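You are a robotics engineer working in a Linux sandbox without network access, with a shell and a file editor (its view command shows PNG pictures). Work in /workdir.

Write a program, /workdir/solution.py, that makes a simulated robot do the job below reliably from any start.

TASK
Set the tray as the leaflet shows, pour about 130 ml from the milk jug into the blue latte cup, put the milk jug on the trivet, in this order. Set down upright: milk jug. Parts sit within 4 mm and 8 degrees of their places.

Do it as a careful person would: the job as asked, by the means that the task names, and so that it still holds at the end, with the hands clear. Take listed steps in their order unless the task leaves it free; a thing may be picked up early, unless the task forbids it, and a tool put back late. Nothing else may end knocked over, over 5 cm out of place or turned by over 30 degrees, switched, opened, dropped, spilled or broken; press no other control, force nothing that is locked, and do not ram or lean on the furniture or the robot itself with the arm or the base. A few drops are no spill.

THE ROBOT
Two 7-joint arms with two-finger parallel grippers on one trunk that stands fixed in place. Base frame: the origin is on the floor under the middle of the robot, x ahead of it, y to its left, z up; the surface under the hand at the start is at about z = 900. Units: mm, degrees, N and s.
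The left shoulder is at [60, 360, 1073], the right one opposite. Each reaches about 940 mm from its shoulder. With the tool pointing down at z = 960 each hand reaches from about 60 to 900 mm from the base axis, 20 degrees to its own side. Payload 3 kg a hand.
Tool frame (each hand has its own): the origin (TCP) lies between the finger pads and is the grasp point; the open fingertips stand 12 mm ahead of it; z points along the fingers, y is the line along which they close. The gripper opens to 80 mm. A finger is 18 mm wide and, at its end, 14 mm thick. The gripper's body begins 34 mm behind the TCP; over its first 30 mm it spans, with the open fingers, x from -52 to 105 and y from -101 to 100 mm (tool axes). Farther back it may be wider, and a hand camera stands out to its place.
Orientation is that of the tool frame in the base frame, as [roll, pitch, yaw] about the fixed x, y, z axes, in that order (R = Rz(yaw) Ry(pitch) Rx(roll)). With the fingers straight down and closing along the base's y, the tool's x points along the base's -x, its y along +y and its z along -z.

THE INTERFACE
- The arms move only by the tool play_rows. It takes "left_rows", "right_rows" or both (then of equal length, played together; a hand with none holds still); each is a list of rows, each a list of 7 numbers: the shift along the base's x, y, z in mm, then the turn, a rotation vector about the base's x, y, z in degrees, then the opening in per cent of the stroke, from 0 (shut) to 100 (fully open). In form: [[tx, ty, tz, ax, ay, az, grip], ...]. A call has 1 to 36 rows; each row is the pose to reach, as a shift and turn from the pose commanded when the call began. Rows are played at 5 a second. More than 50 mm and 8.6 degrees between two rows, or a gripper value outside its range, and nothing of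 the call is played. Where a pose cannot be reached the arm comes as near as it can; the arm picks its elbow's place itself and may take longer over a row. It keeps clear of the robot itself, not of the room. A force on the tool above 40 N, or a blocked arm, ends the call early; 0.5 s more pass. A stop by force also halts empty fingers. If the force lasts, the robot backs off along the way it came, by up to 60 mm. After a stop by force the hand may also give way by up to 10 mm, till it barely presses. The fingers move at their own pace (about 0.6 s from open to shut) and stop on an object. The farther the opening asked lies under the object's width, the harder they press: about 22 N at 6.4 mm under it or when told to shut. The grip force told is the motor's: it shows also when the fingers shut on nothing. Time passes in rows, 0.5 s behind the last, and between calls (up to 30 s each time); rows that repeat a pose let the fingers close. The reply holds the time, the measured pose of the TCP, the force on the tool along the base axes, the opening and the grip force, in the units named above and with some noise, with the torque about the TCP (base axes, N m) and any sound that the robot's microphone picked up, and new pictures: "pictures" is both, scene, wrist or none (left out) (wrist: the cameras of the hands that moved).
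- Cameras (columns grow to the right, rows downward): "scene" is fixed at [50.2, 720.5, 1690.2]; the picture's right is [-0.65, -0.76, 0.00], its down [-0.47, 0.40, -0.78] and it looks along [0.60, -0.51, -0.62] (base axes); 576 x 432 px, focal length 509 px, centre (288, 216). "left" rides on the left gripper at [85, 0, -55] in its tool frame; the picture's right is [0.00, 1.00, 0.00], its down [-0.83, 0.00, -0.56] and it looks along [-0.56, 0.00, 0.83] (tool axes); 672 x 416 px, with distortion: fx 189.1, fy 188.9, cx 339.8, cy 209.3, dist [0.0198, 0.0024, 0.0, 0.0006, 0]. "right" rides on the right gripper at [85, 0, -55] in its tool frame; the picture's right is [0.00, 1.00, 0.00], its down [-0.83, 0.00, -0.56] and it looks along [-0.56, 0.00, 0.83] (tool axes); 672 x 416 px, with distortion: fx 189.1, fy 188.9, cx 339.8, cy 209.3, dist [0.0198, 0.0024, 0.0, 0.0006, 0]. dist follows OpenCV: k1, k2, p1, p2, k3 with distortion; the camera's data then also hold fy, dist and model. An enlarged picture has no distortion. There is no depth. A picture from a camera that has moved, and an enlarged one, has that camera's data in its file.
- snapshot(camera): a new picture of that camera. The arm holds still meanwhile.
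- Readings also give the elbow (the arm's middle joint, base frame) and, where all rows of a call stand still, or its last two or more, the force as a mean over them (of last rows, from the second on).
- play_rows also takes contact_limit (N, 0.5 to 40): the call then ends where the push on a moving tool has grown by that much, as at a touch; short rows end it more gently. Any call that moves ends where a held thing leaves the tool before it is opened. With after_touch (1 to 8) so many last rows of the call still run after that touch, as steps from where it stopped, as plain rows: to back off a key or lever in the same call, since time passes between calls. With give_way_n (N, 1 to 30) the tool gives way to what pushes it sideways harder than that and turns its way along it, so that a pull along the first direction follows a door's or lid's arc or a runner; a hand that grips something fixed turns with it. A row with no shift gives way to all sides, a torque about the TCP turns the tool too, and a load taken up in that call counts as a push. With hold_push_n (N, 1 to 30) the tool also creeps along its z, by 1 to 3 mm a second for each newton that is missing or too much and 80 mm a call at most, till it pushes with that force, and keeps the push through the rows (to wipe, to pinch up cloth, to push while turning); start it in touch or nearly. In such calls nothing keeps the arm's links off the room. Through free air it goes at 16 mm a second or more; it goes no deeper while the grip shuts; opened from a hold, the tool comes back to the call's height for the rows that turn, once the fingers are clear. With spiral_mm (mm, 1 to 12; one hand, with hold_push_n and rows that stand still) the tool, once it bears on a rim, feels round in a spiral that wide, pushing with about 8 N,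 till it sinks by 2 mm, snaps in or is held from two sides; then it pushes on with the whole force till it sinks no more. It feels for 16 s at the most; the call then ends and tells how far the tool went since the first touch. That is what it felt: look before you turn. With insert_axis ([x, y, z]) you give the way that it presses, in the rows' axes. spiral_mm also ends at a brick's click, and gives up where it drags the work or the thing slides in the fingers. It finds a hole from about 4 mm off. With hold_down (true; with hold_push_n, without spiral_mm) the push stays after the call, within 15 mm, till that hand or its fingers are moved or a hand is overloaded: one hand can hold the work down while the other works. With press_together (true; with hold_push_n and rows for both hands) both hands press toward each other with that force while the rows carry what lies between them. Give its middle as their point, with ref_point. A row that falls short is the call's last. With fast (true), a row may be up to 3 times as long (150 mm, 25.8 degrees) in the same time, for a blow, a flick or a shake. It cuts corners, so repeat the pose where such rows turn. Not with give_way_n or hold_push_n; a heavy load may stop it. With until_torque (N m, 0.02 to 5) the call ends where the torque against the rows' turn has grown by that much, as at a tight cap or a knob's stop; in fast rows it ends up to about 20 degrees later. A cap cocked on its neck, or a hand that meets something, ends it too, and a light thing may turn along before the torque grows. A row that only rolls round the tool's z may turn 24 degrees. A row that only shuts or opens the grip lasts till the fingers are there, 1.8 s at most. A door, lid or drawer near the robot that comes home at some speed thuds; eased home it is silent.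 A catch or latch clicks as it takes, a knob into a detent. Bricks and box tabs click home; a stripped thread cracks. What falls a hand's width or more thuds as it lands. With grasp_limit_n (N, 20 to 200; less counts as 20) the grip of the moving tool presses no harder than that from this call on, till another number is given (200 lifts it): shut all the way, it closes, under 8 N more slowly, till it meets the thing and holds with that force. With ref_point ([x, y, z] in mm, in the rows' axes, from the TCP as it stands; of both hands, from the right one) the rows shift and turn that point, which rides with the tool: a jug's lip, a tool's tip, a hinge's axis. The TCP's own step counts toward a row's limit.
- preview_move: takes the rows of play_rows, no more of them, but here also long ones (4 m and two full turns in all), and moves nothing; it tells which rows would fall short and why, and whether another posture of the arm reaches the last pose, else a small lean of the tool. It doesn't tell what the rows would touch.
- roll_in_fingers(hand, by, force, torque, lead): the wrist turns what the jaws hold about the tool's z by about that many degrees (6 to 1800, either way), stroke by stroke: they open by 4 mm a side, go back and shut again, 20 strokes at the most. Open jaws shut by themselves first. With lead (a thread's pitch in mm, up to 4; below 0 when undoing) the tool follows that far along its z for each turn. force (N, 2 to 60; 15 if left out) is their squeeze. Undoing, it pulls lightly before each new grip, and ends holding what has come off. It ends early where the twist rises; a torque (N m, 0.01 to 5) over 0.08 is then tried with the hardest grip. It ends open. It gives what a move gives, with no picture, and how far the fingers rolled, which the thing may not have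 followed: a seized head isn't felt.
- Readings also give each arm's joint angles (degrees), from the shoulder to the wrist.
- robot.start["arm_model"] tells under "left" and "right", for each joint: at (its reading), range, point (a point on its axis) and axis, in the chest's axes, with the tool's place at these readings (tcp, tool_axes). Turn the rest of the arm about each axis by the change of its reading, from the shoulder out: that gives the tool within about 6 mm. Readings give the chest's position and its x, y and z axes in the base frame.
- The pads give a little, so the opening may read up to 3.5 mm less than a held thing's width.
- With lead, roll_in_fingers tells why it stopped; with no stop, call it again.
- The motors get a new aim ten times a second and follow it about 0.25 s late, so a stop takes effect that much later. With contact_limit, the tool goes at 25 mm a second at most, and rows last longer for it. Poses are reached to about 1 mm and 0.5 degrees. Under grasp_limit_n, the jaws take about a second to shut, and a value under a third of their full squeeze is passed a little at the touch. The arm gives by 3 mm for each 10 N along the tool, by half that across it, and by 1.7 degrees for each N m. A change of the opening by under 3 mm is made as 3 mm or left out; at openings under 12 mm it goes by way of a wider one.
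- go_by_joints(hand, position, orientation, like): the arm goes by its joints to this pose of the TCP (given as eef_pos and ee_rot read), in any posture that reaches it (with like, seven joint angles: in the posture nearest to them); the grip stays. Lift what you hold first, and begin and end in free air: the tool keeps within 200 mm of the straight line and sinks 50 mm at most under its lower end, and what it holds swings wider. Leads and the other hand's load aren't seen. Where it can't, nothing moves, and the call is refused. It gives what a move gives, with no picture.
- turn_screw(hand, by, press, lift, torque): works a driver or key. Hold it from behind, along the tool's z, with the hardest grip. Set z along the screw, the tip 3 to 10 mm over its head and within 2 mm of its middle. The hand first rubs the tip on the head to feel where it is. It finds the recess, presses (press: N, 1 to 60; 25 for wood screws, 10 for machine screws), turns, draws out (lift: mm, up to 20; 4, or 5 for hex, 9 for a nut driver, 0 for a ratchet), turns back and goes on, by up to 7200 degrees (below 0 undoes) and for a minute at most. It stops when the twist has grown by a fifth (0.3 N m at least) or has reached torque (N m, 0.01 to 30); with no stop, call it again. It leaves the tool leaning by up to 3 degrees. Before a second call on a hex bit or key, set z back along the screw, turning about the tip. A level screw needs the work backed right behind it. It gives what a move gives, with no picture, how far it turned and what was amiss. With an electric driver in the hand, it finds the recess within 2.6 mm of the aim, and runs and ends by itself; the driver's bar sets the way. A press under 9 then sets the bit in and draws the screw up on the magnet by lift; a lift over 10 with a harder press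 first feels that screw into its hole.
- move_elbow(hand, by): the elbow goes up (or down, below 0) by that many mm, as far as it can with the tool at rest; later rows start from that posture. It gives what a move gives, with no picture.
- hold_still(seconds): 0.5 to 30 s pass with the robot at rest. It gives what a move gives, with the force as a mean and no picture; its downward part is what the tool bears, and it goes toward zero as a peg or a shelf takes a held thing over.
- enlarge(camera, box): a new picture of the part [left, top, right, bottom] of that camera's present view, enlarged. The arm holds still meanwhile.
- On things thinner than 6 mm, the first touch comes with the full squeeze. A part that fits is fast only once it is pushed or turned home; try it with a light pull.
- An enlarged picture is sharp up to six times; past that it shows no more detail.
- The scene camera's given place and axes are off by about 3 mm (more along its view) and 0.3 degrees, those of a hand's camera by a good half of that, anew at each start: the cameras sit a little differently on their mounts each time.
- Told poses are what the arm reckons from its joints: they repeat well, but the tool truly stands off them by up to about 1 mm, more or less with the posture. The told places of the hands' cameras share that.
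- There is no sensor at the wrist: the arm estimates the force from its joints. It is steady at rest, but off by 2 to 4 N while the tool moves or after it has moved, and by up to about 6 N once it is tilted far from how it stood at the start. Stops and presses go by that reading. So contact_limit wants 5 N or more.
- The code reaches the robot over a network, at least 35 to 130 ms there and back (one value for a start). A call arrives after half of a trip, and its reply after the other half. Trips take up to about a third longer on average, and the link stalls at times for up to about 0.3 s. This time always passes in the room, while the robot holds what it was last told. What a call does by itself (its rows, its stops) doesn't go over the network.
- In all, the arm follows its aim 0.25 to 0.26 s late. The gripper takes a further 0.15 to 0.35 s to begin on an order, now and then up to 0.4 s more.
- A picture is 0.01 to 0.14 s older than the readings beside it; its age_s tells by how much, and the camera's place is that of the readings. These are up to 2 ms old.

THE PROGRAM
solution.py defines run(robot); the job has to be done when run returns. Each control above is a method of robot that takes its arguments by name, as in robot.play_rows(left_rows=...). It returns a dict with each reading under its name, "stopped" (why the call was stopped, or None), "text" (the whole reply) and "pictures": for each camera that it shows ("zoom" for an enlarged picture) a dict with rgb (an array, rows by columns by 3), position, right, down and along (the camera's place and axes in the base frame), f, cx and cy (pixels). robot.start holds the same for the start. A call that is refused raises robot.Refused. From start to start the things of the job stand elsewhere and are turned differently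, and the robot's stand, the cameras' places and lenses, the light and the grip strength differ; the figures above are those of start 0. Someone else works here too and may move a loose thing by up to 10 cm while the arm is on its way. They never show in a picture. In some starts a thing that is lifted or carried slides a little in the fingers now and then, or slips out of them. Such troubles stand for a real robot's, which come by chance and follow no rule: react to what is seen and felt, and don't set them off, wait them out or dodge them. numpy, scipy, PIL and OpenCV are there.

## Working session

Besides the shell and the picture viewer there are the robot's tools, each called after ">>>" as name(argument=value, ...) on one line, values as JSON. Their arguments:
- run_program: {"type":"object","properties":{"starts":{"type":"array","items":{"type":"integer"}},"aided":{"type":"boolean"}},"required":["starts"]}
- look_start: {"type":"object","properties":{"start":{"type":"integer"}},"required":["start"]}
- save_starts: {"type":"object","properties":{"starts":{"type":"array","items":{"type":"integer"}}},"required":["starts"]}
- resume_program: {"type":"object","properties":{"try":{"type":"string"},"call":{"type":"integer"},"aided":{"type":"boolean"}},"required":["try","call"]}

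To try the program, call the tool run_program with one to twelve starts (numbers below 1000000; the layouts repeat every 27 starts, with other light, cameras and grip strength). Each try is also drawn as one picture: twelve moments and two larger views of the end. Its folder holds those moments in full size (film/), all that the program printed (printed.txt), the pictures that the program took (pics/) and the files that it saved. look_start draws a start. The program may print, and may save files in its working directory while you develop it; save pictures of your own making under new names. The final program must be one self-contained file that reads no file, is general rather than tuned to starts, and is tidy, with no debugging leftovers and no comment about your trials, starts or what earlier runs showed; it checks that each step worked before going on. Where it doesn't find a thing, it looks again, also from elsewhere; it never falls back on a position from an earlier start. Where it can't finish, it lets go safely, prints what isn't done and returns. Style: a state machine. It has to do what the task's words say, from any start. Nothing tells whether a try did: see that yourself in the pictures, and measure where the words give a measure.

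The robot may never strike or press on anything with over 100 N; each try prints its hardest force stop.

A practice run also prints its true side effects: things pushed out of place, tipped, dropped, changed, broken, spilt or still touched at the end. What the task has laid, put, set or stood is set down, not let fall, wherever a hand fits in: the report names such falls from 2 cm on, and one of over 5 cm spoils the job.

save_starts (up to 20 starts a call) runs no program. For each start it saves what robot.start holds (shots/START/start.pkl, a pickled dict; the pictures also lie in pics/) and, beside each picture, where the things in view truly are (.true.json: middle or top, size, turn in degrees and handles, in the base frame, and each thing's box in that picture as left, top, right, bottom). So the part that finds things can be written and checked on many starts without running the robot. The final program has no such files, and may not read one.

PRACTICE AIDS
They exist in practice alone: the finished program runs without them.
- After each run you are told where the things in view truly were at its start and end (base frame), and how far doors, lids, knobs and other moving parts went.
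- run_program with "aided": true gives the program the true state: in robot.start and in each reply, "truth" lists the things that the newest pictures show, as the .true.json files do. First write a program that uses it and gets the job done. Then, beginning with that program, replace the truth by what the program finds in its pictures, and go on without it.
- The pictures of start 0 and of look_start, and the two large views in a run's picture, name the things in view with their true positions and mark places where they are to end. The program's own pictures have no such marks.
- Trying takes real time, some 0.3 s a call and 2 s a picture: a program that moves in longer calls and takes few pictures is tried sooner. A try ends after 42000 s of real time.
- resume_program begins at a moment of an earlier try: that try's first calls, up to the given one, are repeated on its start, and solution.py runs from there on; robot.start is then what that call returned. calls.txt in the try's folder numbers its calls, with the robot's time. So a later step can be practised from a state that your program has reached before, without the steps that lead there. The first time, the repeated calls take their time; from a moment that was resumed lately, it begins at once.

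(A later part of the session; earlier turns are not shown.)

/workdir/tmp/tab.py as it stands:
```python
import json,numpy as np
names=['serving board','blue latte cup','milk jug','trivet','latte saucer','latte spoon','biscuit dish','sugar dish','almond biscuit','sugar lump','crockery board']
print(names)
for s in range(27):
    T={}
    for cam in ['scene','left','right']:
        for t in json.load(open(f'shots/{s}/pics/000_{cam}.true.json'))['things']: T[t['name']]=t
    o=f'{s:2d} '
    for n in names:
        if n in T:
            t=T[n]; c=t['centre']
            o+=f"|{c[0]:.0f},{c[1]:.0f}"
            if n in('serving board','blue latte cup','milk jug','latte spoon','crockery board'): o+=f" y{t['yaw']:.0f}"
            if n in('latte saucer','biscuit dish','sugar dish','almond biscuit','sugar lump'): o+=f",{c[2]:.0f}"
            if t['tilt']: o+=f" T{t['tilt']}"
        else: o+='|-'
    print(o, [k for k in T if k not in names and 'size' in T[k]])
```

```bash
cd /workdir && cat src/60_scout.py
```

```text
# ---------------------------------------------------------------- finding things

# Where the left camera stands, from what it looks at (the right one opposite), and how much wider it then searches.
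VIEWPOINTS = [((-140, 195, 420), 1.0), ((-40, 170, 340), 1.4), ((-270, 190, 330), 1.9)]
LOOKOUTS = {"left": shift(400, 300, 1290) @ EMPTY, "right": shift(400, -120, 1290) @ EMPTY}
SHOWS_WELL = 0.4


class Scout:
    """Finds the things with the cameras on the hands, and keeps the room up to date."""

    def __init__(self, room):
        self.room, self.arms = room, room.arms
        self.letdowns, self.specks = [], np.zeros((0, 3))

    def survey(self):
        """Finds the tray, then what stands behind it, then what lies to its right."""
        room = self.room
        counter = np.stack(grid(range(300, 830, 8), range(-160, 500, 8), (COUNTER_TOP,)), -1)
        for arm in self.arms:
            arm.asked_opening = FULL_OPENING
            room.move(arm, [LOOKOUTS[arm.side]])
        for arm in self.arms:
            arm.camera.calibrate(counter, counter[(counter[:, 0] > 480) & (counter[:, 1] < 420)])
        if not self.spot(TRAY, self.views(counter, self.arms), counter.mean(0), 400):
            self.find([TRAY], counter.mean(0), 300)
        tray = place_of(room.poses[TRAY])
        self.find([CUP, JUG, MACHINE], tray + (170, -10, 0), 190, stand_off=(-70, -30, 0))
        self.track(TRAY, self.arms)
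        self.find([SAUCER, BISCUIT_DISH, SUGAR_DISH, SPOON, BISCUIT, SUGAR], tray + (30, -370, 9), 230)
        self.find([TRIVET], tray + (280, -270, 0), 150, stand_off=(-150, 0, 0))

    def post(self, arm, eye, points):
        """Brings a hand's camera near the eye, to look at the points. Returns whether it got there."""
        other = self.room.other(arm)
        stands = arm.camera.stands(eye, points, self.room.obstacles(arm), other.blinds() if other.held else [])
        return self.room.move(arm, stands[:6])

    def station(self, middle, half, eye):
        """Posts the free hands on both sides of a square, first the one that has to give way."""
        leftward = middle[1] > np.mean([place_of(arm.pose)[1] for arm in self.arms])
        for arm in self.arms if leftward else self.arms[::-1]:
            if not arm.held:
                side = 1 if arm.side == "left" else -1
                self.post(arm, middle + eye * (1, side, 1), square(middle, min(half, 170)))

    def views(self, points, arms):
        return [arm.camera.view(points, self.room.other(arm).blinds()) for arm in arms if arm.camera.faces(points)]

    def close_ups(self, name, pose, arms):
        skin = np.concatenate([solid.skin(30) for solid in SHAPES[name]])
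        return self.views(apply(pose, skin + 14 * unit(skin - LOOKS[name].middle)), arms)

    def blinds(self, name):
        """What may hide the thing."""
        return self.room.things([name, PLACES.get(name, (None,))[0]])

    def find(self, names, middle, half, stand_off=(0, 0, 0)):
        """Searches for things round the middle; those that don't show, further out and from elsewhere."""
        for eye, growth in VIEWPOINTS:
            self.station(middle + stand_off, half, vec(eye))
            reach = half * growth
            count = int(np.ceil(2 * reach / max(260, 7 * min(LOOKS[name].size for name in names))))
            steps = reach * ((2 * np.arange(count) + 1) / count - 1)
            views = [view for x, y in zip(*grid(steps, steps))
                     for view in self.views(square(middle + (x, y, 15), reach / count + 15), self.arms)]
            names = [name for name in names if not (
                self.spot_machine(growth) if name == MACHINE else self.spot(name, views, middle, reach))]
            if not names:
                return
        raise Missing(f"can't find the {' or the '.join(names)}")

    def find_again(self, name):
        """Searches for a thing that is no longer where it was: near there, and then all over the counter."""
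        poses = self.room.poses
        self.letdowns.append((name, at(poses[name], *LOOKS[name].middle)))
        height = UP * (COUNTER_TOP if name in (TRAY, TRIVET, CUP, JUG) else BOARD_TOP)
        try:
            self.find([name], place_of(poses[name]) * (1, 1, 0) + height, 130)
        except Missing:
            self.find([name], place_of(poses[TRAY]) * (1, 1, 0) + (30, -250, 0) + height, 280)

    def letdowns_at(self, name, pose):
        """How often the thing has been missed at that place."""
        middle = at(pose, *LOOKS[name].middle)
        return sum(what == name and length(where - middle) < 10 for what, where in self.letdowns)

    def review(self, names):
        """Looks at things that stand together from above, and searches for those that have gone."""
        places = np.array([place_of(self.room.poses[name]) for name in names])
        self.station((places.min(0) + places.max(0)) / 2, 150, vec(VIEWPOINTS[0][0]))
        for name in names:
            is_covered = name == TRIVET and self.room.riders(name)
            if self.track(name, self.arms) is False and not is_covered:
                self.find_again(name)

    def credit(self, name, pose):
        """How likely it is that the thing lies there, for all else that is known."""
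        room, middle = self.room, at(pose, *LOOKS[name].middle)[None]
        is_sunk = middle[0, 2] < COUNTER_TOP + (-3 if name == TRIVET else 3)
        if is_sunk or room.machine is not None and clearance(room.furniture()[:4], middle) < -10:
            return 0.0
        credit = 0.93 ** self.letdowns_at(name, pose)
        if name in PLACES and PLACES[name][0] in room.poses and length(place_of(pose - room.goal(name))) > 12:
            others = room.things([name, *room.riders(name)])
            credit *= 0.7 if clearance(others, place_of(pose)[None] + 3 * UP) < -0.5 else 1.0
        return credit

    def spot(self, name, views, middle, half):
        """Looks for the thing in the views, then closely at the likeliest places. Returns whether it is there."""
        look = LOOKS[name]
        found = [(merit * self.credit(name, pose), pose) for pose, merit in search(look, views, middle, half)]
        found.sort(key=lambda pair: -pair[0])
        best, most = None, SHOWS_WELL
        for merit, pose in found[:3]:
            if merit > max(0.25, 0.8 * found[0][0]):
                close_ups = self.close_ups(name, pose, self.arms)
                starts = jitter(pose, look, np.minimum(look.freedom[:3], 1.5), np.minimum(look.freedom[3:], 6), 20)
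                pose, close_merit = identify(look, starts, close_ups, 2.0, self.blinds(name) if name == TRAY else ())
                merit = (merit + 2 * close_merit * self.credit(name, pose)) / 3
                if merit > most:
                    best, most = pose, merit
        if best is not None:
            self.room.note(name, face_up(best) if name == SUGAR else best)
        return best is not None

    def spot_machine(self, growth):
        """Looks for the machine's drip tray behind the tray, the cup and the jug."""
        room, look = self.room, LOOKS[MACHINE]
        behind = {TRAY: (305, 108, 0), CUP: (120, 56, 0), JUG: (133, 180, 0)}
        guess = np.median([place_of(room.poses[name]) + behind[name] for name in behind if name in room.poses], 0)
        guess[2], reach = COUNTER_TOP, 42 * growth
        views = self.views(guess + np.stack(grid((-120, 50), (-230, 140), (0, 70)), -1), self.arms)
        starts = frame(guess) @ shift(*grid(np.arange(-reach, reach, 7), np.arange(-reach, reach, 10)))
        best = max(fit(look, starts, views, 3, vec(20, 20, 1.5, 0.1, 0.1, 1), room.things()),
                   key=lambda match: match.share - length(place_of(match.pose) - guess) / 600)
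        if best.share > SHOWS_WELL:
            room.machine = best.pose
        return best.share > SHOWS_WELL

    def track(self, name, arms, views=None):
        """Looks whether a thing is about where it is believed to be, and notes where just.

        Returns whether it is, or None if too little of it is in sight to tell.
        """
        look, belief, blinds, holder = LOOKS[name], self.room.pose(name), self.blinds(name), self.room.holder(name)
        views = [view for view in views or self.close_ups(name, belief, arms) if look.in_sight(belief, view, blinds)]
        if not views:
            return None
        loose = bool(holder or look.lean and (name != CUP or tilt_of(belief) > 2))
        sway = 0.4 if not loose or look.bulk is not None else 1.0 if holder and name == SUGAR else 5.0
        close = vec(6, 6, 4 if name == SPOON else 1.2, sway, sway, 6 if loose else 3)
        far = vec(24, 24, look.freedom[2], *close[3:] * (3 if loose else (1, 1, 4)))
        drift, is_half_hidden = len(views) > 1, holder and look.size < 40

        def better(old, new, lead):
            """The pads' own edges mislead: between them, edges have to fit better and not just be more."""
            fits_better = new.share > old.share + 0.04 or not is_half_hidden
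            return new if fits_better and new.evidence > old.evidence + lead else old

        starts = jitter(belief, look, close[:3] / 3.5, close[3:] / 2)
        match = best_fit(look, starts, views, 2.0, close, blinds, drift, belief)
        if is_half_hidden:
            match = better(fit(look, belief[None], views, 1.0, close / 3, blinds, drift)[0], match, 0.06)
        starts = jitter(belief, look, far[:3] / 3.5, far[3:] / 2, 36)
        starts = np.concatenate([starts, match.pose @ rz(vec(look.spins))])
        if holder and name == SAUCER:
            starts = np.concatenate([starts, sags(belief, look, at(holder.pose, z=10))])
        pose, share, _ = better(match, best_fit(look, starts, views, 3.5, far, blinds, drift), 0.05)
        if share < SHOWS_WELL:
            return False
        if len(look.spins) == 1:
            pose = pose @ rz(-lean_and_spin(inverse(belief) @ pose)[1])
        self.room.note(name, face_up(pose) if name == SUGAR and not holder else pose)
        return True

    def crumbs(self):
        """The middle of the dark specks at the trivet's rim, or of those that it has come to cover, or None."""
        outward = place_of(rz(np.arange(0, 360, 0.5)) @ shift(x=1))
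        middle = place_of(self.room.poses[TRIVET]) * (1, 1, 0) + (COUNTER_TOP + 1.5) * UP
        points = middle + np.arange(58, 64)[:, None, None] * outward
        blinds, specks = self.room.things(), np.zeros(points.shape[:2], bool)
        for view in self.views(points[-1], self.arms):
            light = view.sample(view.project(points), 0.7).sum(-1)
            specks |= (light < 0.7 * grey_closing(light, (1, 21), mode="wrap")) & view.shows(points, blinds)
        if specks.sum() > 24:
            self.specks = points[specks]
        close = self.specks[length(self.specks - middle) < 66]
        return close.mean(0) if len(close) else None
```

```bash
cd /workdir && ls dev && cat dev/build.sh && cat dev/y0.py && cat dev/pt.sh && ls && ls tries 2>/dev/null | tail -20
```

```text
b2.py
base.py
build.sh
dry.py
e1.py
e2.py
e3.py
e4.py
e5.py
e6.py
ed.py
fake.py
geo.py
gr.py
kin.py
lib0.py
logs.py
mc.py
mk.py
mk.sh
ml.py
ov.py
pf.py
pl.py
plan_test.py
ps.py
pt.sh
retrack.py
rp.py
sa.py
sheet.py
sl.py
sm.sh
tiles.py
tj.py
tr.py
tv.py
vf.py
vol.py
x0.py
x1.py
x10.py
x10h.py
x11.py
x12.py
x2.py
x3.py
x9.py
x9h.py
y0.py
y1.py
y2.py
y3.py
y4.py
y5.py
#!/bin/bash
# build.sh [extra files] -> solution.py
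cd /workdir; python3 - "$@" <<'P'
import sys,glob
fs=sorted(glob.glob('src/*.py'))+['dev/'+a for a in sys.argv[1:]]
open('solution.py','w').write('\n\n\n'.join(open(f).read().strip('\n') for f in fs)+'\n')
P
python3 -m py_compile solution.py
# dev overlay: logs pictures, truth and errors to files; the logic stays unaided
import pickle,time,traceback
np.set_printoptions(precision=1,suppress=True,linewidth=200)
SIZE_Z={TRAY:16,TRIVET:8,SAUCER:21,BISCUIT_DISH:22,SUGAR_DISH:19,BISCUIT:19,SUGAR:16,SPOON:8,CUP:65,JUG:110}
OFFX={CUP:17.5,JUG:11.3}
SHORT={TRAY:'tray',TRIVET:'trivet',SAUCER:'saucer',BISCUIT_DISH:'green',SUGAR_DISH:'blue',BISCUIT:'biscuit',SUGAR:'lump',SPOON:'spoon',CUP:'cup',JUG:'jug',MACHINE:'machine'}
class D: log=[]; T={}; n=0; tag=''; lines=[]; link=None; job=None; scores=[]; states=[]; trace=[]
def say(*a): D.lines.append(f"{D.n:3d} {D.link.readings['time_s']:6.1f} "+' '.join(str(x) for x in a))
_call=Link.call
def _note(r):
    tr=r.get('truth')
    for t in (tr['things'] if isinstance(tr,dict) else tr or []):
        old=D.T.get(t['name']); D.T[t['name']]=t
        if old and t['name'] in SHORT and D.job and not D.job.room.holder(t['name']) and not (D.job.errand and D.job.errand.name==t['name'] and D.job.errand.lifted is not None) and length(vec(old['centre'])-t['centre'])>2.5: say('  TRUTH MOVED',SHORT[t['name']],old['centre'],t['centre'],'yaw',old['yaw'],t['yaw'],'tilt',t['tilt'])
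def call(s,name,**a):
    D.link=s; r=_call(s,name,**a); D.n+=1; _note(r)
    D.trace.append(dict(n=D.n,name=name,args={k:(v[-1],len(v)) if k.endswith('_rows') else v for k,v in a.items()},state={k:v for k,v in s.readings.items() if k not in('pictures','truth','text','arm_model')},T={k:(t['centre'],t['yaw'],t['tilt']) for k,t in D.T.items() if k in SHORT},text=r.get('text','')[-300:] if r.get('stopped') or name=='move_elbow' else ''))
    if r.get('stopped'): say('  stopped:',r['stopped'])
    if name=='enlarge':
        p=r['pictures']['zoom']; arm=[x for x in D.job.room.arms if x.side==a['camera']][0]
        D.log.append(dict(pic={**p,'rgb':None,'png':cv2.imencode('.png',p['rgb'])[1]},hand=a['camera'],tag=D.tag,truth=r.get('truth'),call=D.n,offset=arm.camera.offset,white=arm.camera.white,
            beliefs={n:D.job.room.pose(n) for n in D.job.room.poses},held=[x.held for x in D.job.room.arms],state={k:v for k,v in s.readings.items() if k not in('pictures','truth','text','arm_model')}))
    return r
Link.call=call
def err(name,P):
    t=D.T.get(name)
    if not t: return f'at {place_of(P)} tilt {tilt_of(P):.0f}'
    tt=t['tilt'] if name!=SUGAR else abs(wrapped(t['tilt'],90))
    return f"err {at(P,OFFX.get(name,0),0,SIZE_Z[name]/2)-vec(t['centre'])} tilt {tilt_of(P):.1f}/{tt:.0f}"+(f" yaw {wrapped(yaw_of(P)-t['yaw'],90 if name==SUGAR else 360):.1f}" if len(LOOKS[name].spins)>1 else '')
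_bf=best_fit
def best_fit(*a,**k):
    r=_bf(*a,**k); D.scores+=[r[1],r[2]]; return r
_track=Scout.track
def track(s,name,arms,views=None):
    D.tag='track '+SHORT[name]; D.scores=[]; b=s.room.pose(name); r=_track(s,name,arms,views); P=s.room.pose(name); h=s.room.holder(name)
    say(f'  #{len(D.log)-1} track',SHORT[name],''.join(a.side[0] for a in arms),r,'/'.join('%.2f'%x for x in D.scores),'moved %.1f'%length(place_of(P)-place_of(b)),err(name,P),f'held o={h.opening}' if h else ''); return r
Scout.track=track
_spot=Scout.spot; _cu=Scout.close_ups; _credit=Scout.credit; _search=search; _identify=identify
def spot(s,name,views,middle,half):
    global search,identify
    D.tag='spot '+SHORT[name]; t0=time.process_time(); txt=[]
    def good(P): t=D.T.get(name); return '' if not t else '*' if length(at(P,OFFX.get(name,0),0,SIZE_Z[name]/2)-vec(t['centre']))<6 else '!'
    def search(*a):
        global identify
        F=_search(*a); txt.extend('%.2f%s'%(m*s.credit(name,p),good(p)) for p,m in sorted(F,key=lambda f:-f[1]*s.credit(name,f[0]))[:4]); txt.append('|')
        def identify(*a): p,m=_identify(*a); txt.append('%.2f%s'%(m,good(p))); return p,m
        return F
    try: r=_spot(s,name,views,middle,half)
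    finally: search,identify=_search,_identify
    say(f'  #{len(D.log)-1} spot',SHORT[name],r,*txt,err(name,s.room.poses[name]) if r else '','cpu %.1f'%(time.process_time()-t0)); D.tag='tile'; return r
Scout.spot=spot
_sm=Scout.spot_machine
def sm(s,g):
    r=_sm(s,g); t=D.T.get('power button'); say('  machine',r,place_of(s.room.machine) if r else '',t and t['centre']); return r
Scout.spot_machine=sm
_cr=Scout.crumbs
def cr(s):
    r=_cr(s); say('  crumbs',r); return r
Scout.crumbs=cr
_dl=drink_level
def drink_level(*a):
    r=_dl(*a); p=D.job.pourer; say(f'  #{len(D.log)-1} level %.2f clear %.3f milk %.1f tilt %.1f'%(*r,cup_volume(r[0])-cup_volume(p.espresso or r[0]),tilt_of(D.job.room.pose(JUG))),'true tilt',D.T.get(JUG,{}).get('tilt'),'o',p.arm.opening); return r
_ip=Errand.is_in_place
def ip(s,l=1.0):
    r=_ip(s,l); txt=''
    if D.T:
        def tp(n): t=D.T[n]; return frame(t['centre'])@rz(t['yaw'])@shift(-OFFX.get(n,0),0,-SIZE_Z[n]/2)
        b,pl,per=PLACES[s.name]; G=frame(place_of(tp(b)))@rz(D.T[TRAY]['yaw'])@pl; E=inverse(G)@tp(s.name)
        txt=f"TRUE {place_of(E)} yaw {wrapped(yaw_of(E),per) if per else 0:.1f} tilt {D.T[s.name]['tilt']}"
    say('  placed',SHORT[s.name],r,s.room.offset(s.name),txt); return r
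Errand.is_in_place=ip
def wrap(n):
    f=getattr(Service,n)
    def g(s,*a):
        e=s.errand; arm=e and e.arm; D.tag=n
        if n=='take_setback': say('SETBACK',a[0],'' if isinstance(a[0],Trouble) else 'BUG '+''.join(traceback.format_exception(a[0])))
        elif n not in('plan','choose_step'): say(n,SHORT.get(s.step,s.step),*((arm.side,'o',arm.opening,'q',arm.joints.round().astype(int)) if arm else ()))
        if n=='approach': D.states.append((D.n,dict(poses=dict(s.room.poses),machine=s.room.machine,done=set(s.done),cams=[(a.camera.mount,a.camera.offset,a.camera.white) for a in s.room.arms])))
        return f(s,*a)
    setattr(Service,n,g)
for n in 'look_for_crumbs survey plan approach take pour carry set_down check inspect take_setback recover search finish'.split(): wrap(n)
def run(robot):
    pickle.dump(dict(robot.start),open('start.pkl','wb')); _note(robot.start); D.job=job=Service(robot); D.link=job.room.arms[0].link; D.link.readings.setdefault('time_s',0)
    try: job.run()
    except Exception: say(traceback.format_exc()); raise
    finally:
        say('end cpu %.0f'%time.process_time()); open('dev.txt','w').write('\n'.join(D.lines)+'\n'); pickle.dump(D.log,open('log.pkl','wb')); pickle.dump(D.trace,open('trace.pkl','wb'))
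cd /workdir; export OMP_NUM_THREADS=1 OPENBLAS_NUM_THREADS=1
(python3 ${1:-dev/plan_test.py} $(seq 0 13) > tmp/o1 2>&1 &  python3 ${1:-dev/plan_test.py} $(seq 14 26) > tmp/o2 2>&1; wait); cat tmp/o1 tmp/o2 | cut -c1-200 | uniq | sed 's/Done, with.*//' | paste -s -d' ' | sed 's/ calls [0-9]* relax [0-9]* t [0-9]* cpu \([0-9]*\) */\n/g; s/  */ /g' | cut -c1-330
__pycache__
dev
pics
runs
shots
solution.py
src
src_ctx10a
src_ctx11a
src_ctx11b
src_ctx12a
src_ctx13a
src_ctx14a
src_ctx14b
src_ctx3
src_ctx6
src_ctx8a
src_ctx9a
start0
tmp
```

```bash
cd /workdir && ls runs | tail -30 | tr '\n' ' '; echo; grep -h "track cup.*held" runs/03[359]_*/dev.txt | cut -c1-150 | head -70; python3 tmp/tab.py 2>/dev/null | head -5 | cut -c1-300
```

```text
038_start1020 038_start1021 039_start1016 039_start1020 040_start1016 041_start1022 041_start1023 041_start1024 041_start1025 041_start1026 041_start1036 041_start1038 041_start1040 041_start1043 041_start1047 042_start1036 043_start1036 044_start1036 045_start1027 045_start1028 045_start1029 045_start1030 045_start1031 045_start1032 045_start1033 045_start1034 045_start1035 045_start1037 046_start1037 047_start1037 
236  357.9   #114 track cup r True 0.80/0.26/0.80/0.25 moved 1.0 err [-0.3  0.5  0.7] tilt 0.7/0 yaw -1.0 held o=5.0
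244  365.2   #120 track cup lr True 0.72/0.21/0.71/0.21 moved 0.5 err [-0.6  1.1  1. ] tilt 0.2/0 yaw 0.1 held o=5.0
233  329.9   #113 track cup l True 0.53/0.20/0.57/0.23 moved 2.0 err [ 0.3 -0.4  1.3] tilt 0.9/0 yaw -3.0 held o=4.8
241  338.1   #119 track cup lr True 0.65/0.22/0.65/0.21 moved 1.0 err [-0.1  0.2  1.1] tilt 0.4/1 yaw -2.3 held o=4.8
225  321.4   #111 track cup l True 0.74/0.24/0.76/0.25 moved 1.1 err [-0.8  0.3 -0.4] tilt 1.1/1 yaw -1.1 held o=5.5
233  329.5   #117 track cup lr True 0.80/0.21/0.83/0.22 moved 0.2 err [-0.   1.4 -0.9] tilt 0.4/1 yaw -1.7 held o=5.5
223  338.1   #107 track cup l True 0.73/0.23/0.74/0.24 moved 1.3 err [ 0.8 -0.8  0.5] tilt 1.0/1 yaw -2.3 held o=5.8
231  346.9   #113 track cup lr True 0.69/0.16/0.69/0.16 moved 2.5 err [-1.2 -1.1  1.5] tilt 1.0/0 yaw -1.9 held o=5.8
222  325.7   #108 track cup r True 0.75/0.30/0.74/0.30 moved 1.1 err [ 0.4 -0.1  0.8] tilt 0.1/0 yaw 0.1 held o=4.9
231  339.9   #114 track cup lr True 0.70/0.25/0.70/0.25 moved 0.9 err [ 0.1 -0.1  0.9] tilt 0.2/0 yaw 0.3 held o=4.9
230  342.8   #116 track cup l True 0.76/0.25/0.77/0.26 moved 1.6 err [-0.3 -0.2  0.4] tilt 1.2/1 yaw -0.6 held o=5.7
238  351.1   #122 track cup lr True 0.77/0.20/0.78/0.21 moved 0.3 err [-0.9 -0.2 -0.3] tilt 0.5/0 yaw -0.7 held o=5.7
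253  367.3   #125 track cup l True 0.71/0.22/0.71/0.22 moved 1.2 err [-0.3 -0.5  0.8] tilt 1.0/1 yaw -2.7 held o=5.8
261  375.0   #131 track cup lr True 0.79/0.21/0.78/0.20 moved 0.4 err [0.6 0.1 0.1] tilt 0.0/0 yaw -2.5 held o=5.8
227  341.8   #108 track cup r True 0.80/0.28/0.81/0.28 moved 1.4 err [ 0.1  1.2 -0.4] tilt 0.7/1 yaw -1.7 held o=5.1
235  348.3   #114 track cup lr True 0.71/0.21/0.70/0.21 moved 0.5 err [-0.2  0.7 -0.4] tilt 0.3/0 yaw 1.1 held o=4.8
249  372.8   #119 track cup r True 0.79/0.29/0.79/0.29 moved 0.8 err [-0.2  1.6  0.6] tilt 0.4/0 yaw -0.3 held o=4.8
258  386.8   #125 track cup lr True 0.73/0.27/0.73/0.27 moved 5.4 err [-1.4  1.   0.6] tilt 4.4/5 yaw 0.2 held o=4.5
250  380.2   #117 track cup l True 0.76/0.25/0.74/0.25 moved 1.6 err [ 0.2  0.1 -0.8] tilt 1.6/2 yaw -1.2 held o=5.5
258  388.1   #123 track cup lr True 0.80/0.20/0.81/0.21 moved 0.6 err [-0.1  1.1 -1. ] tilt 0.2/0 yaw -2.0 held o=5.5
251  382.4   #117 track cup l True 0.75/0.24/0.69/0.26 moved 1.5 err [ 0.1  0.3 -0.9] tilt 0.5/1 yaw -0.6 held o=5.8
259  390.7   #123 track cup lr True 0.77/0.23/0.79/0.24 moved 0.6 err [ 0.3 -0.1 -0.8] tilt 0.7/1 yaw -1.0 held o=5.6
246  363.8   #116 track cup l True 0.70/0.31/0.70/0.32 moved 1.3 err [ 0.7 -0.2 -0.3] tilt 0.5/0 yaw -0.2 held o=5.1
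254  372.3   #122 track cup lr True 0.66/0.19/0.63/0.18 moved 0.5 err [ 0.4 -1.  -0.1] tilt 0.4/1 yaw -0.2 held o=5.1
358  556.6   #169 track cup r True 0.79/0.29/0.79/0.29 moved 2.0 err [0.1 1.8 0.1] tilt 1.0/1 yaw -0.9 held o=4.9
367  570.8   #175 track cup lr True 0.70/0.22/0.69/0.22 moved 1.8 err [0.4 1.7 1.2] tilt 1.0/1 yaw 0.3 held o=4.9
310  508.4   #139 track cup l True 0.76/0.25/0.70/0.26 moved 0.7 err [ 0.   0.2 -0.5] tilt 0.9/1 yaw -1.0 held o=5.5
318  516.8   #145 track cup lr True 0.76/0.23/0.75/0.22 moved 0.2 err [ 0.6 -0.3  0.3] tilt 0.6/0 yaw -1.4 held o=5.5
236  348.2   #118 track cup r True 0.75/0.28/0.75/0.28 moved 1.6 err [-0.3  0.3  1.4] tilt 0.7/1 yaw 0.2 held o=4.8
245  359.9   #124 track cup lr True 0.70/0.25/0.70/0.25 moved 0.6 err [-0.9  0.   1.2] tilt 0.6/1 yaw 0.4 held o=4.8
281  431.0   #131 track cup l True 0.69/0.30/0.70/0.31 moved 1.3 err [-0.5 -0.1 -0.5] tilt 0.5/0 yaw -0.1 held o=5.1
312  479.9   #146 track cup l True 0.53/0.20/0.56/0.23 moved 1.2 err [-2.  -1.1  0.2] tilt 1.4/2 yaw 9.6 held o=4.8
320  487.6   #152 track cup lr True 0.58/0.16/0.61/0.17 moved 1.2 err [-1.9 -0.8  0.4] tilt 0.2/1 yaw 5.4 held o=4.8
279  405.0   #129 track cup l True 0.73/0.24/0.71/0.25 moved 2.1 err [1.  1.5 0.1] tilt 0.7/1 yaw -2.6 held o=5.7
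287  413.0   #135 track cup lr True 0.78/0.23/0.78/0.23 moved 0.7 err [0.4 1.2 0.7] tilt 0.5/1 yaw -2.8 held o=5.7
256  359.8   #129 track cup l True 0.73/0.23/0.74/0.23 moved 1.0 err [ 0.2 -0.5  0.3] tilt 0.9/1 yaw -0.1 held o=5.2
264  367.5   #135 track cup lr True 0.78/0.20/0.80/0.21 moved 0.6 err [-0.2 -0.6  0.9] tilt 0.5/0 yaw -0.4 held o=5.2
['serving board', 'blue latte cup', 'milk jug', 'trivet', 'latte saucer', 'latte spoon', 'biscuit dish', 'sugar dish', 'almond biscuit', 'sugar lump', 'crockery board']
 0 |594,74 y-93|776,134 y110|765,-13 y-118|898,-185|707,-218,920|553,-261 y-90|632,-361,921|577,-161,919|615,-464,916 T38|725,-440,918|635,-302 y-90 []
 1 |551,275 y-90|726,334 y110|710,179 y-104|808,24|624,-42,920|502,-64 y-95|672,-238,921|459,-162,919|567,-254,920|531,-165,918|- []
 2 |445,214 y-92|626,284 y110|615,136 y-118|719,-27|534,-75,920|412,-100 y-93|599,-217,921|476,-200,919|462,-306,917 T47|347,-308,908 T90|- []
 3 |485,225 y-92|666,290 y104|666,127 y-113|747,-74|560,-66,920|440,-97 y-90|596,-301,918 T27|652,-205,915 T30|466,-304,915 T27|461,-206,918|- []
```

```bash
cd /workdir && cat dev/mc.py dev/plan_test.py dev/fake.py; ls -t tmp/*.py | head -12
```

```text
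# Monte Carlo of the planner on the kinematic fake: moved things, noise, redos
import sys,io,contextlib; sys.path.insert(0,'/workdir/dev')
import plan_test as pt
from plan_test import *
RAD={S.TRIVET:56,S.SAUCER:70,S.BISCUIT_DISH:29,S.SUGAR_DISH:24,S.BISCUIT:17,S.SUGAR:11,S.SPOON:11,S.CUP:50,S.JUG:46}
def trial(n,seed):
    rng=np.random.default_rng(seed*100+n); note=[]
    T=Fake(S,n).T; P0,M=truth(T)
    B=true_pose(T[BOARD]) if BOARD in T else true_pose(T[S.SPOON])@S.shift(41,82,0)
    def change(P):
        for k in P:
            P[k]=S.shift(*rng.normal(0,0.7,2))@P[k]@S.rz(rng.uniform(0,360) if k in(S.SAUCER,S.BISCUIT_DISH,S.SUGAR_DISH,S.BISCUIT,S.TRIVET,) else rng.normal(0,1))
        k=list(RAD)[rng.integers(len(RAD))]
        for _ in range(60):
            a=rng.uniform(0,2*np.pi); d=rng.uniform(40,100); Q=S.shift(d*np.cos(a),d*np.sin(a))@S.upright(P[k])
            l=S.apply(S.inverse(B),S.place_of(Q)[None])[0]; Q[2,3]=S.BOARD_TOP if abs(l[0])<155 and abs(l[1])<120 else 900
            sol=[s.placed(P[o]) for o in P if o!=k for s in S.SHAPES[o]]+[s.placed(M) for s in S.FURNITURE]
            skin=S.apply(Q,np.concatenate([s.skin(12) for s in S.SHAPES[k]]))
            if S.clearance(sol,skin)>3:
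                P[k]=Q; note.append(f'{k} moved {d*np.cos(a):.0f},{d*np.sin(a):.0f} to {S.place_of(Q).round()}'); break
    redo=list(S.PLACES)[rng.integers(8)]; left=[int(rng.random()<0.5)]
    chk=S.Errand.check
    def check(s):
        if s.name==redo and left[0]:
            left[0]-=1; note.append('redo '+redo); s.room.poses[redo]=S.shift(*rng.normal(0,2,2))@s.room.poses[redo]; chk(s); return False
        return chk(s)
    S.Errand.check=check
    buf=io.StringIO()
    try:
        with contextlib.redirect_stdout(buf): job=one(n,change)
    finally: S.Errand.check=chk
    lines=buf.getvalue().strip().split('\n'); u=[]
    for l in lines:
        l=l.strip()
        if l not in u: u.append(l)
    ok='Not done' not in buf.getvalue()
    print('OK ' if ok else 'BAD',n,seed,note,'|',len(lines),' / '.join(u[:-1])[:400],flush=True)
if __name__=='__main__':
    for seed in range(int(sys.argv[1]),int(sys.argv[2])):
        for n in (map(int,sys.argv[3:]) if sys.argv[3:] else range(27)): trial(n,seed)
# whole state machine on a kinematic fake, vision replaced by truth
import sys,time; sys.path.insert(0,'/workdir/dev')
from fake import *
S=load(); np.set_printoptions(precision=1,suppress=True,linewidth=200)
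SIZE_Z={S.TRAY:16,'crockery board':19,S.TRIVET:8,S.SAUCER:21,S.BISCUIT_DISH:22,S.SUGAR_DISH:19,S.BISCUIT:19,S.SUGAR:16,S.SPOON:8,S.CUP:65,S.JUG:110}
OFFX={S.CUP:17.5,S.JUG:9}; BOARD='crockery board'
WID={S.SAUCER:2,S.BISCUIT_DISH:56.6,S.SUGAR_DISH:46.7,S.BISCUIT:30.8,S.SUGAR:15,S.SPOON:8.9,S.CUP:4.9,S.JUG:2.9}
def true_pose(t,d=None):
    n=t['name']; T=S.frame(t['centre']); tilt=t['tilt'] if n!=S.SUGAR else abs(S.wrapped(t['tilt'],90))
    if tilt>1 and d is not None: T=T@S.turn(np.cross(S.UP,d)*tilt)
    return T@S.rz(t['yaw'] if n!=S.TRIVET else 0)@S.shift(-OFFX.get(n,0),0,-SIZE_Z[n]/2)
def truth(T):
    B=true_pose(T[BOARD]) if BOARD in T else true_pose(T[S.SPOON])@S.shift(41,82,0); P={}
    for n in S.SHAPES:
        l=S.apply(S.inverse(B),S.vec(T[n]['centre'])[None])[0]; k=int(abs(l[1])-120>abs(l[0])-155); P[n]=true_pose(T[n],B[:3,k]*np.sign(l[k]))
    j=T[S.JUG]['centre']; pb=T.get('power button',{'centre':(j[0]+137,j[1]+188)})['centre']
    return P,S.shift(pb[0],pb[1],900)
WHY=[]; _kc=S.crowding
def crowding(solids,points,radius=0.0):
    c=_kc(solids,points,radius)
    if np.isinf(c) and V>1:
        for s in solids:
            if np.isinf(_kc([s],points,radius)):
                g=s.gap(points).min(1)-radius; WHY.append(f"r{radius} solid {S.place_of(s.pose).round()} {s.half.round()} ends {g[0]:.0f} {g[-1]:.0f} min {g.min():.0f}@{g.argmin()}"); break
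    return c
S.crowding=crowding
class F2(Fake):
    def play_rows(s,**k):
        r=super().play_rows(**k); s.calls+=1
        for h in('left','right'):
            if h+'_rows' in k and s.job.errand and s.job.errand.shut and s.job.errand.arm.side==h:
                e=s.job.errand; s.r[h+'_opening']=17.9 if isinstance(e,S.JugTurning) else WID[e.name]; s.r[h+'_grip_force']=10
        return dict(s.r)
    def go_by_joints(s,hand,position,orientation,like):
        P=S.frame(position,S.Rotation.from_euler('xyz',orientation,degrees=True).as_matrix()); s.relaxed+=1
        H,_=s.K[hand].track(S.vec(like),np.array([[P]*4])); s.set(hand,H[0,-1]); return dict(s.r)
    def move_elbow(s,hand,by):
        K=s.K[hand]; q=np.array(s.r[hand+'_joint angles']); P=K.forward(q[None])[0][0]
        for _ in range(200):
            pose,pts,ax=K.forward(q[None]); J=np.concatenate([np.cross(ax,S.place_of(pose)[:,None]-pts)/300,ax],2)[0]
            n=np.linalg.svd(J.T)[2][-1]; d=K.forward((q+n*.5)[None])[1][0,3,2]-pts[0,3,2]
            if abs(d)<0.1: break
            q=K.track(q+n*np.sign(d),P[None,None])[0][0,0]
        s.set(hand,q); return dict(s.r)
def one(n,change=None):
    r=F2(S,n); r.calls=r.relaxed=0; P,M=truth(r.T); out=[]
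    if change: change(P)
    S.Camera.view=lambda s,*p:None; S.Camera.calibrate=lambda s,a,c:None
    def spot(s,name,*a):
        if name not in s.room.poses: s.room.note(name,P[name])
        return True
    S.Scout.spot=spot; S.Scout.track=lambda s,*a:True
    def sm(s,g): s.room.machine=M; return True
    S.Scout.spot_machine=sm
    def crumbs(s):
        v=S.place_of(M)+(-34,-447,0)-S.place_of(s.room.poses[S.TRIVET]); return S.place_of(s.room.poses[S.TRIVET])+S.unit(v)*57 if S.length(v)<88 else None
    S.Scout.crumbs=crumbs
    def measure(s,find_cup=False):
        s.milk=max(s.milk,8.5*(s.tilt-55)+(10 if find_cup and s.milk else 0)); return r.r['time_s']
    S.Pourer.measure=measure
    job=r.job=S.Service(r); ap=job.approach
    def approach():
        e=job.errand; t=S.tilt_of(e.pick(e.resting_pose(),e.grasp)@S.EMPTY); out.append(f"{e.arm.side[0]}{t:.0f}"); return ap()
    job.approach=approach
    post=S.Scout.post
    def p2(s,arm,eye,pts):
        ok=post(s,arm,eye,pts); d=S.length(S.place_of(arm.pose@arm.camera.mount)-eye)
        if not ok or d>(100 if V else 170): out.append(f"[{arm.side[0]} post {ok} {d:.0f}]")
        return ok
    S.Scout.post=p2
    t0=time.time(); print(n,end=' ')
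    try: job.run()
    finally: S.Scout.post=post
    print('   ',*out,'hd',job.pourer.heading,'strain %.1f'%r.worst,'calls',r.calls,'relax',r.relaxed,'t %.0f'%r.r['time_s'],'cpu %.0f'%(time.time()-t0),flush=True)
    return job
V=0
if __name__=='__main__':
    for n in sys.argv[1:]: one(int(n))
# kinematic stand-in for the robot, to test planning offline
import pickle,json,glob,sys,time,importlib.util,numpy as np
def load():
    sp=importlib.util.spec_from_file_location('sol','/workdir/solution.py'); m=importlib.util.module_from_spec(sp); sp.loader.exec_module(m); return m
class Fake:
    class Refused(Exception): pass
    def __init__(s,S,n):
        s.S=S; s.start=pickle.load(open(f'/workdir/shots/{n}/start.pkl','rb')); s.T={}
        for f in glob.glob(f'/workdir/shots/{n}/pics/*.true.json'):
            for t in json.load(open(f))['things']: s.T[t['name']]=t
        s.start['truth']=list(s.T.values()); s.r={k:v for k,v in s.start.items() if k not in('truth','pictures')}; s.r['stopped']=None
        s.K={h:S.Kinematics(s.start,h) for h in('left','right')}; s.worst=0
    def set(s,h,q):
        P=s.K[h].forward(q[None])[0][0]; s.r[h+'_joint angles']=list(q); s.r[h+'_eef_pos']=list(P[:3,3].round(1)); s.r[h+'_ee_rot']=list(s.S.Rotation.from_matrix(P[:3,:3]).as_euler('xyz',degrees=True))
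    def play_rows(s,**k):
        S=s.S
        for h in('left','right'):
            if h+'_rows' not in k: continue
            rows=np.array(k[h+'_rows']); q=np.array(s.r[h+'_joint angles']); P=s.K[h].forward(q[None])[0][0]
            d=np.diff(np.vstack([np.zeros(6),rows[:,:6]]),axis=0); assert len(rows)<=36 and S.length(d[:,:3]).max()<=50,(len(rows),S.length(d[:,:3]).max())
            path=S.frame(P[:3,3]+rows[:,:3],(S.turn(rows[:,3:6])@P)[:,:3,:3]); assert S.length(S.turn_between(np.concatenate([[P],path[:-1]]),path)).max()<=8.6
            H,st=s.K[h].track(q,path[None]); s.set(h,H[0,-1]); s.r[h+'_opening']=rows[-1,6]*.8; s.r['time_s']+=len(rows)*.2+.5; s.worst=max(s.worst,st[0])
        return dict(s.r)
    def snapshot(s,camera): return dict(s.r,pictures={camera:None})
    def enlarge(s,camera,box): return dict(s.r,pictures={'zoom':None})
    def hold_still(s,seconds): return dict(s.r)
tmp/q.py
tmp/solution_044.py
tmp/e41.py
tmp/solution_041.py
tmp/c6.py
tmp/c5.py
tmp/c4.py
tmp/m2.py
tmp/c3.py
tmp/e38.py
tmp/solution_038.py
tmp/m1.py
```

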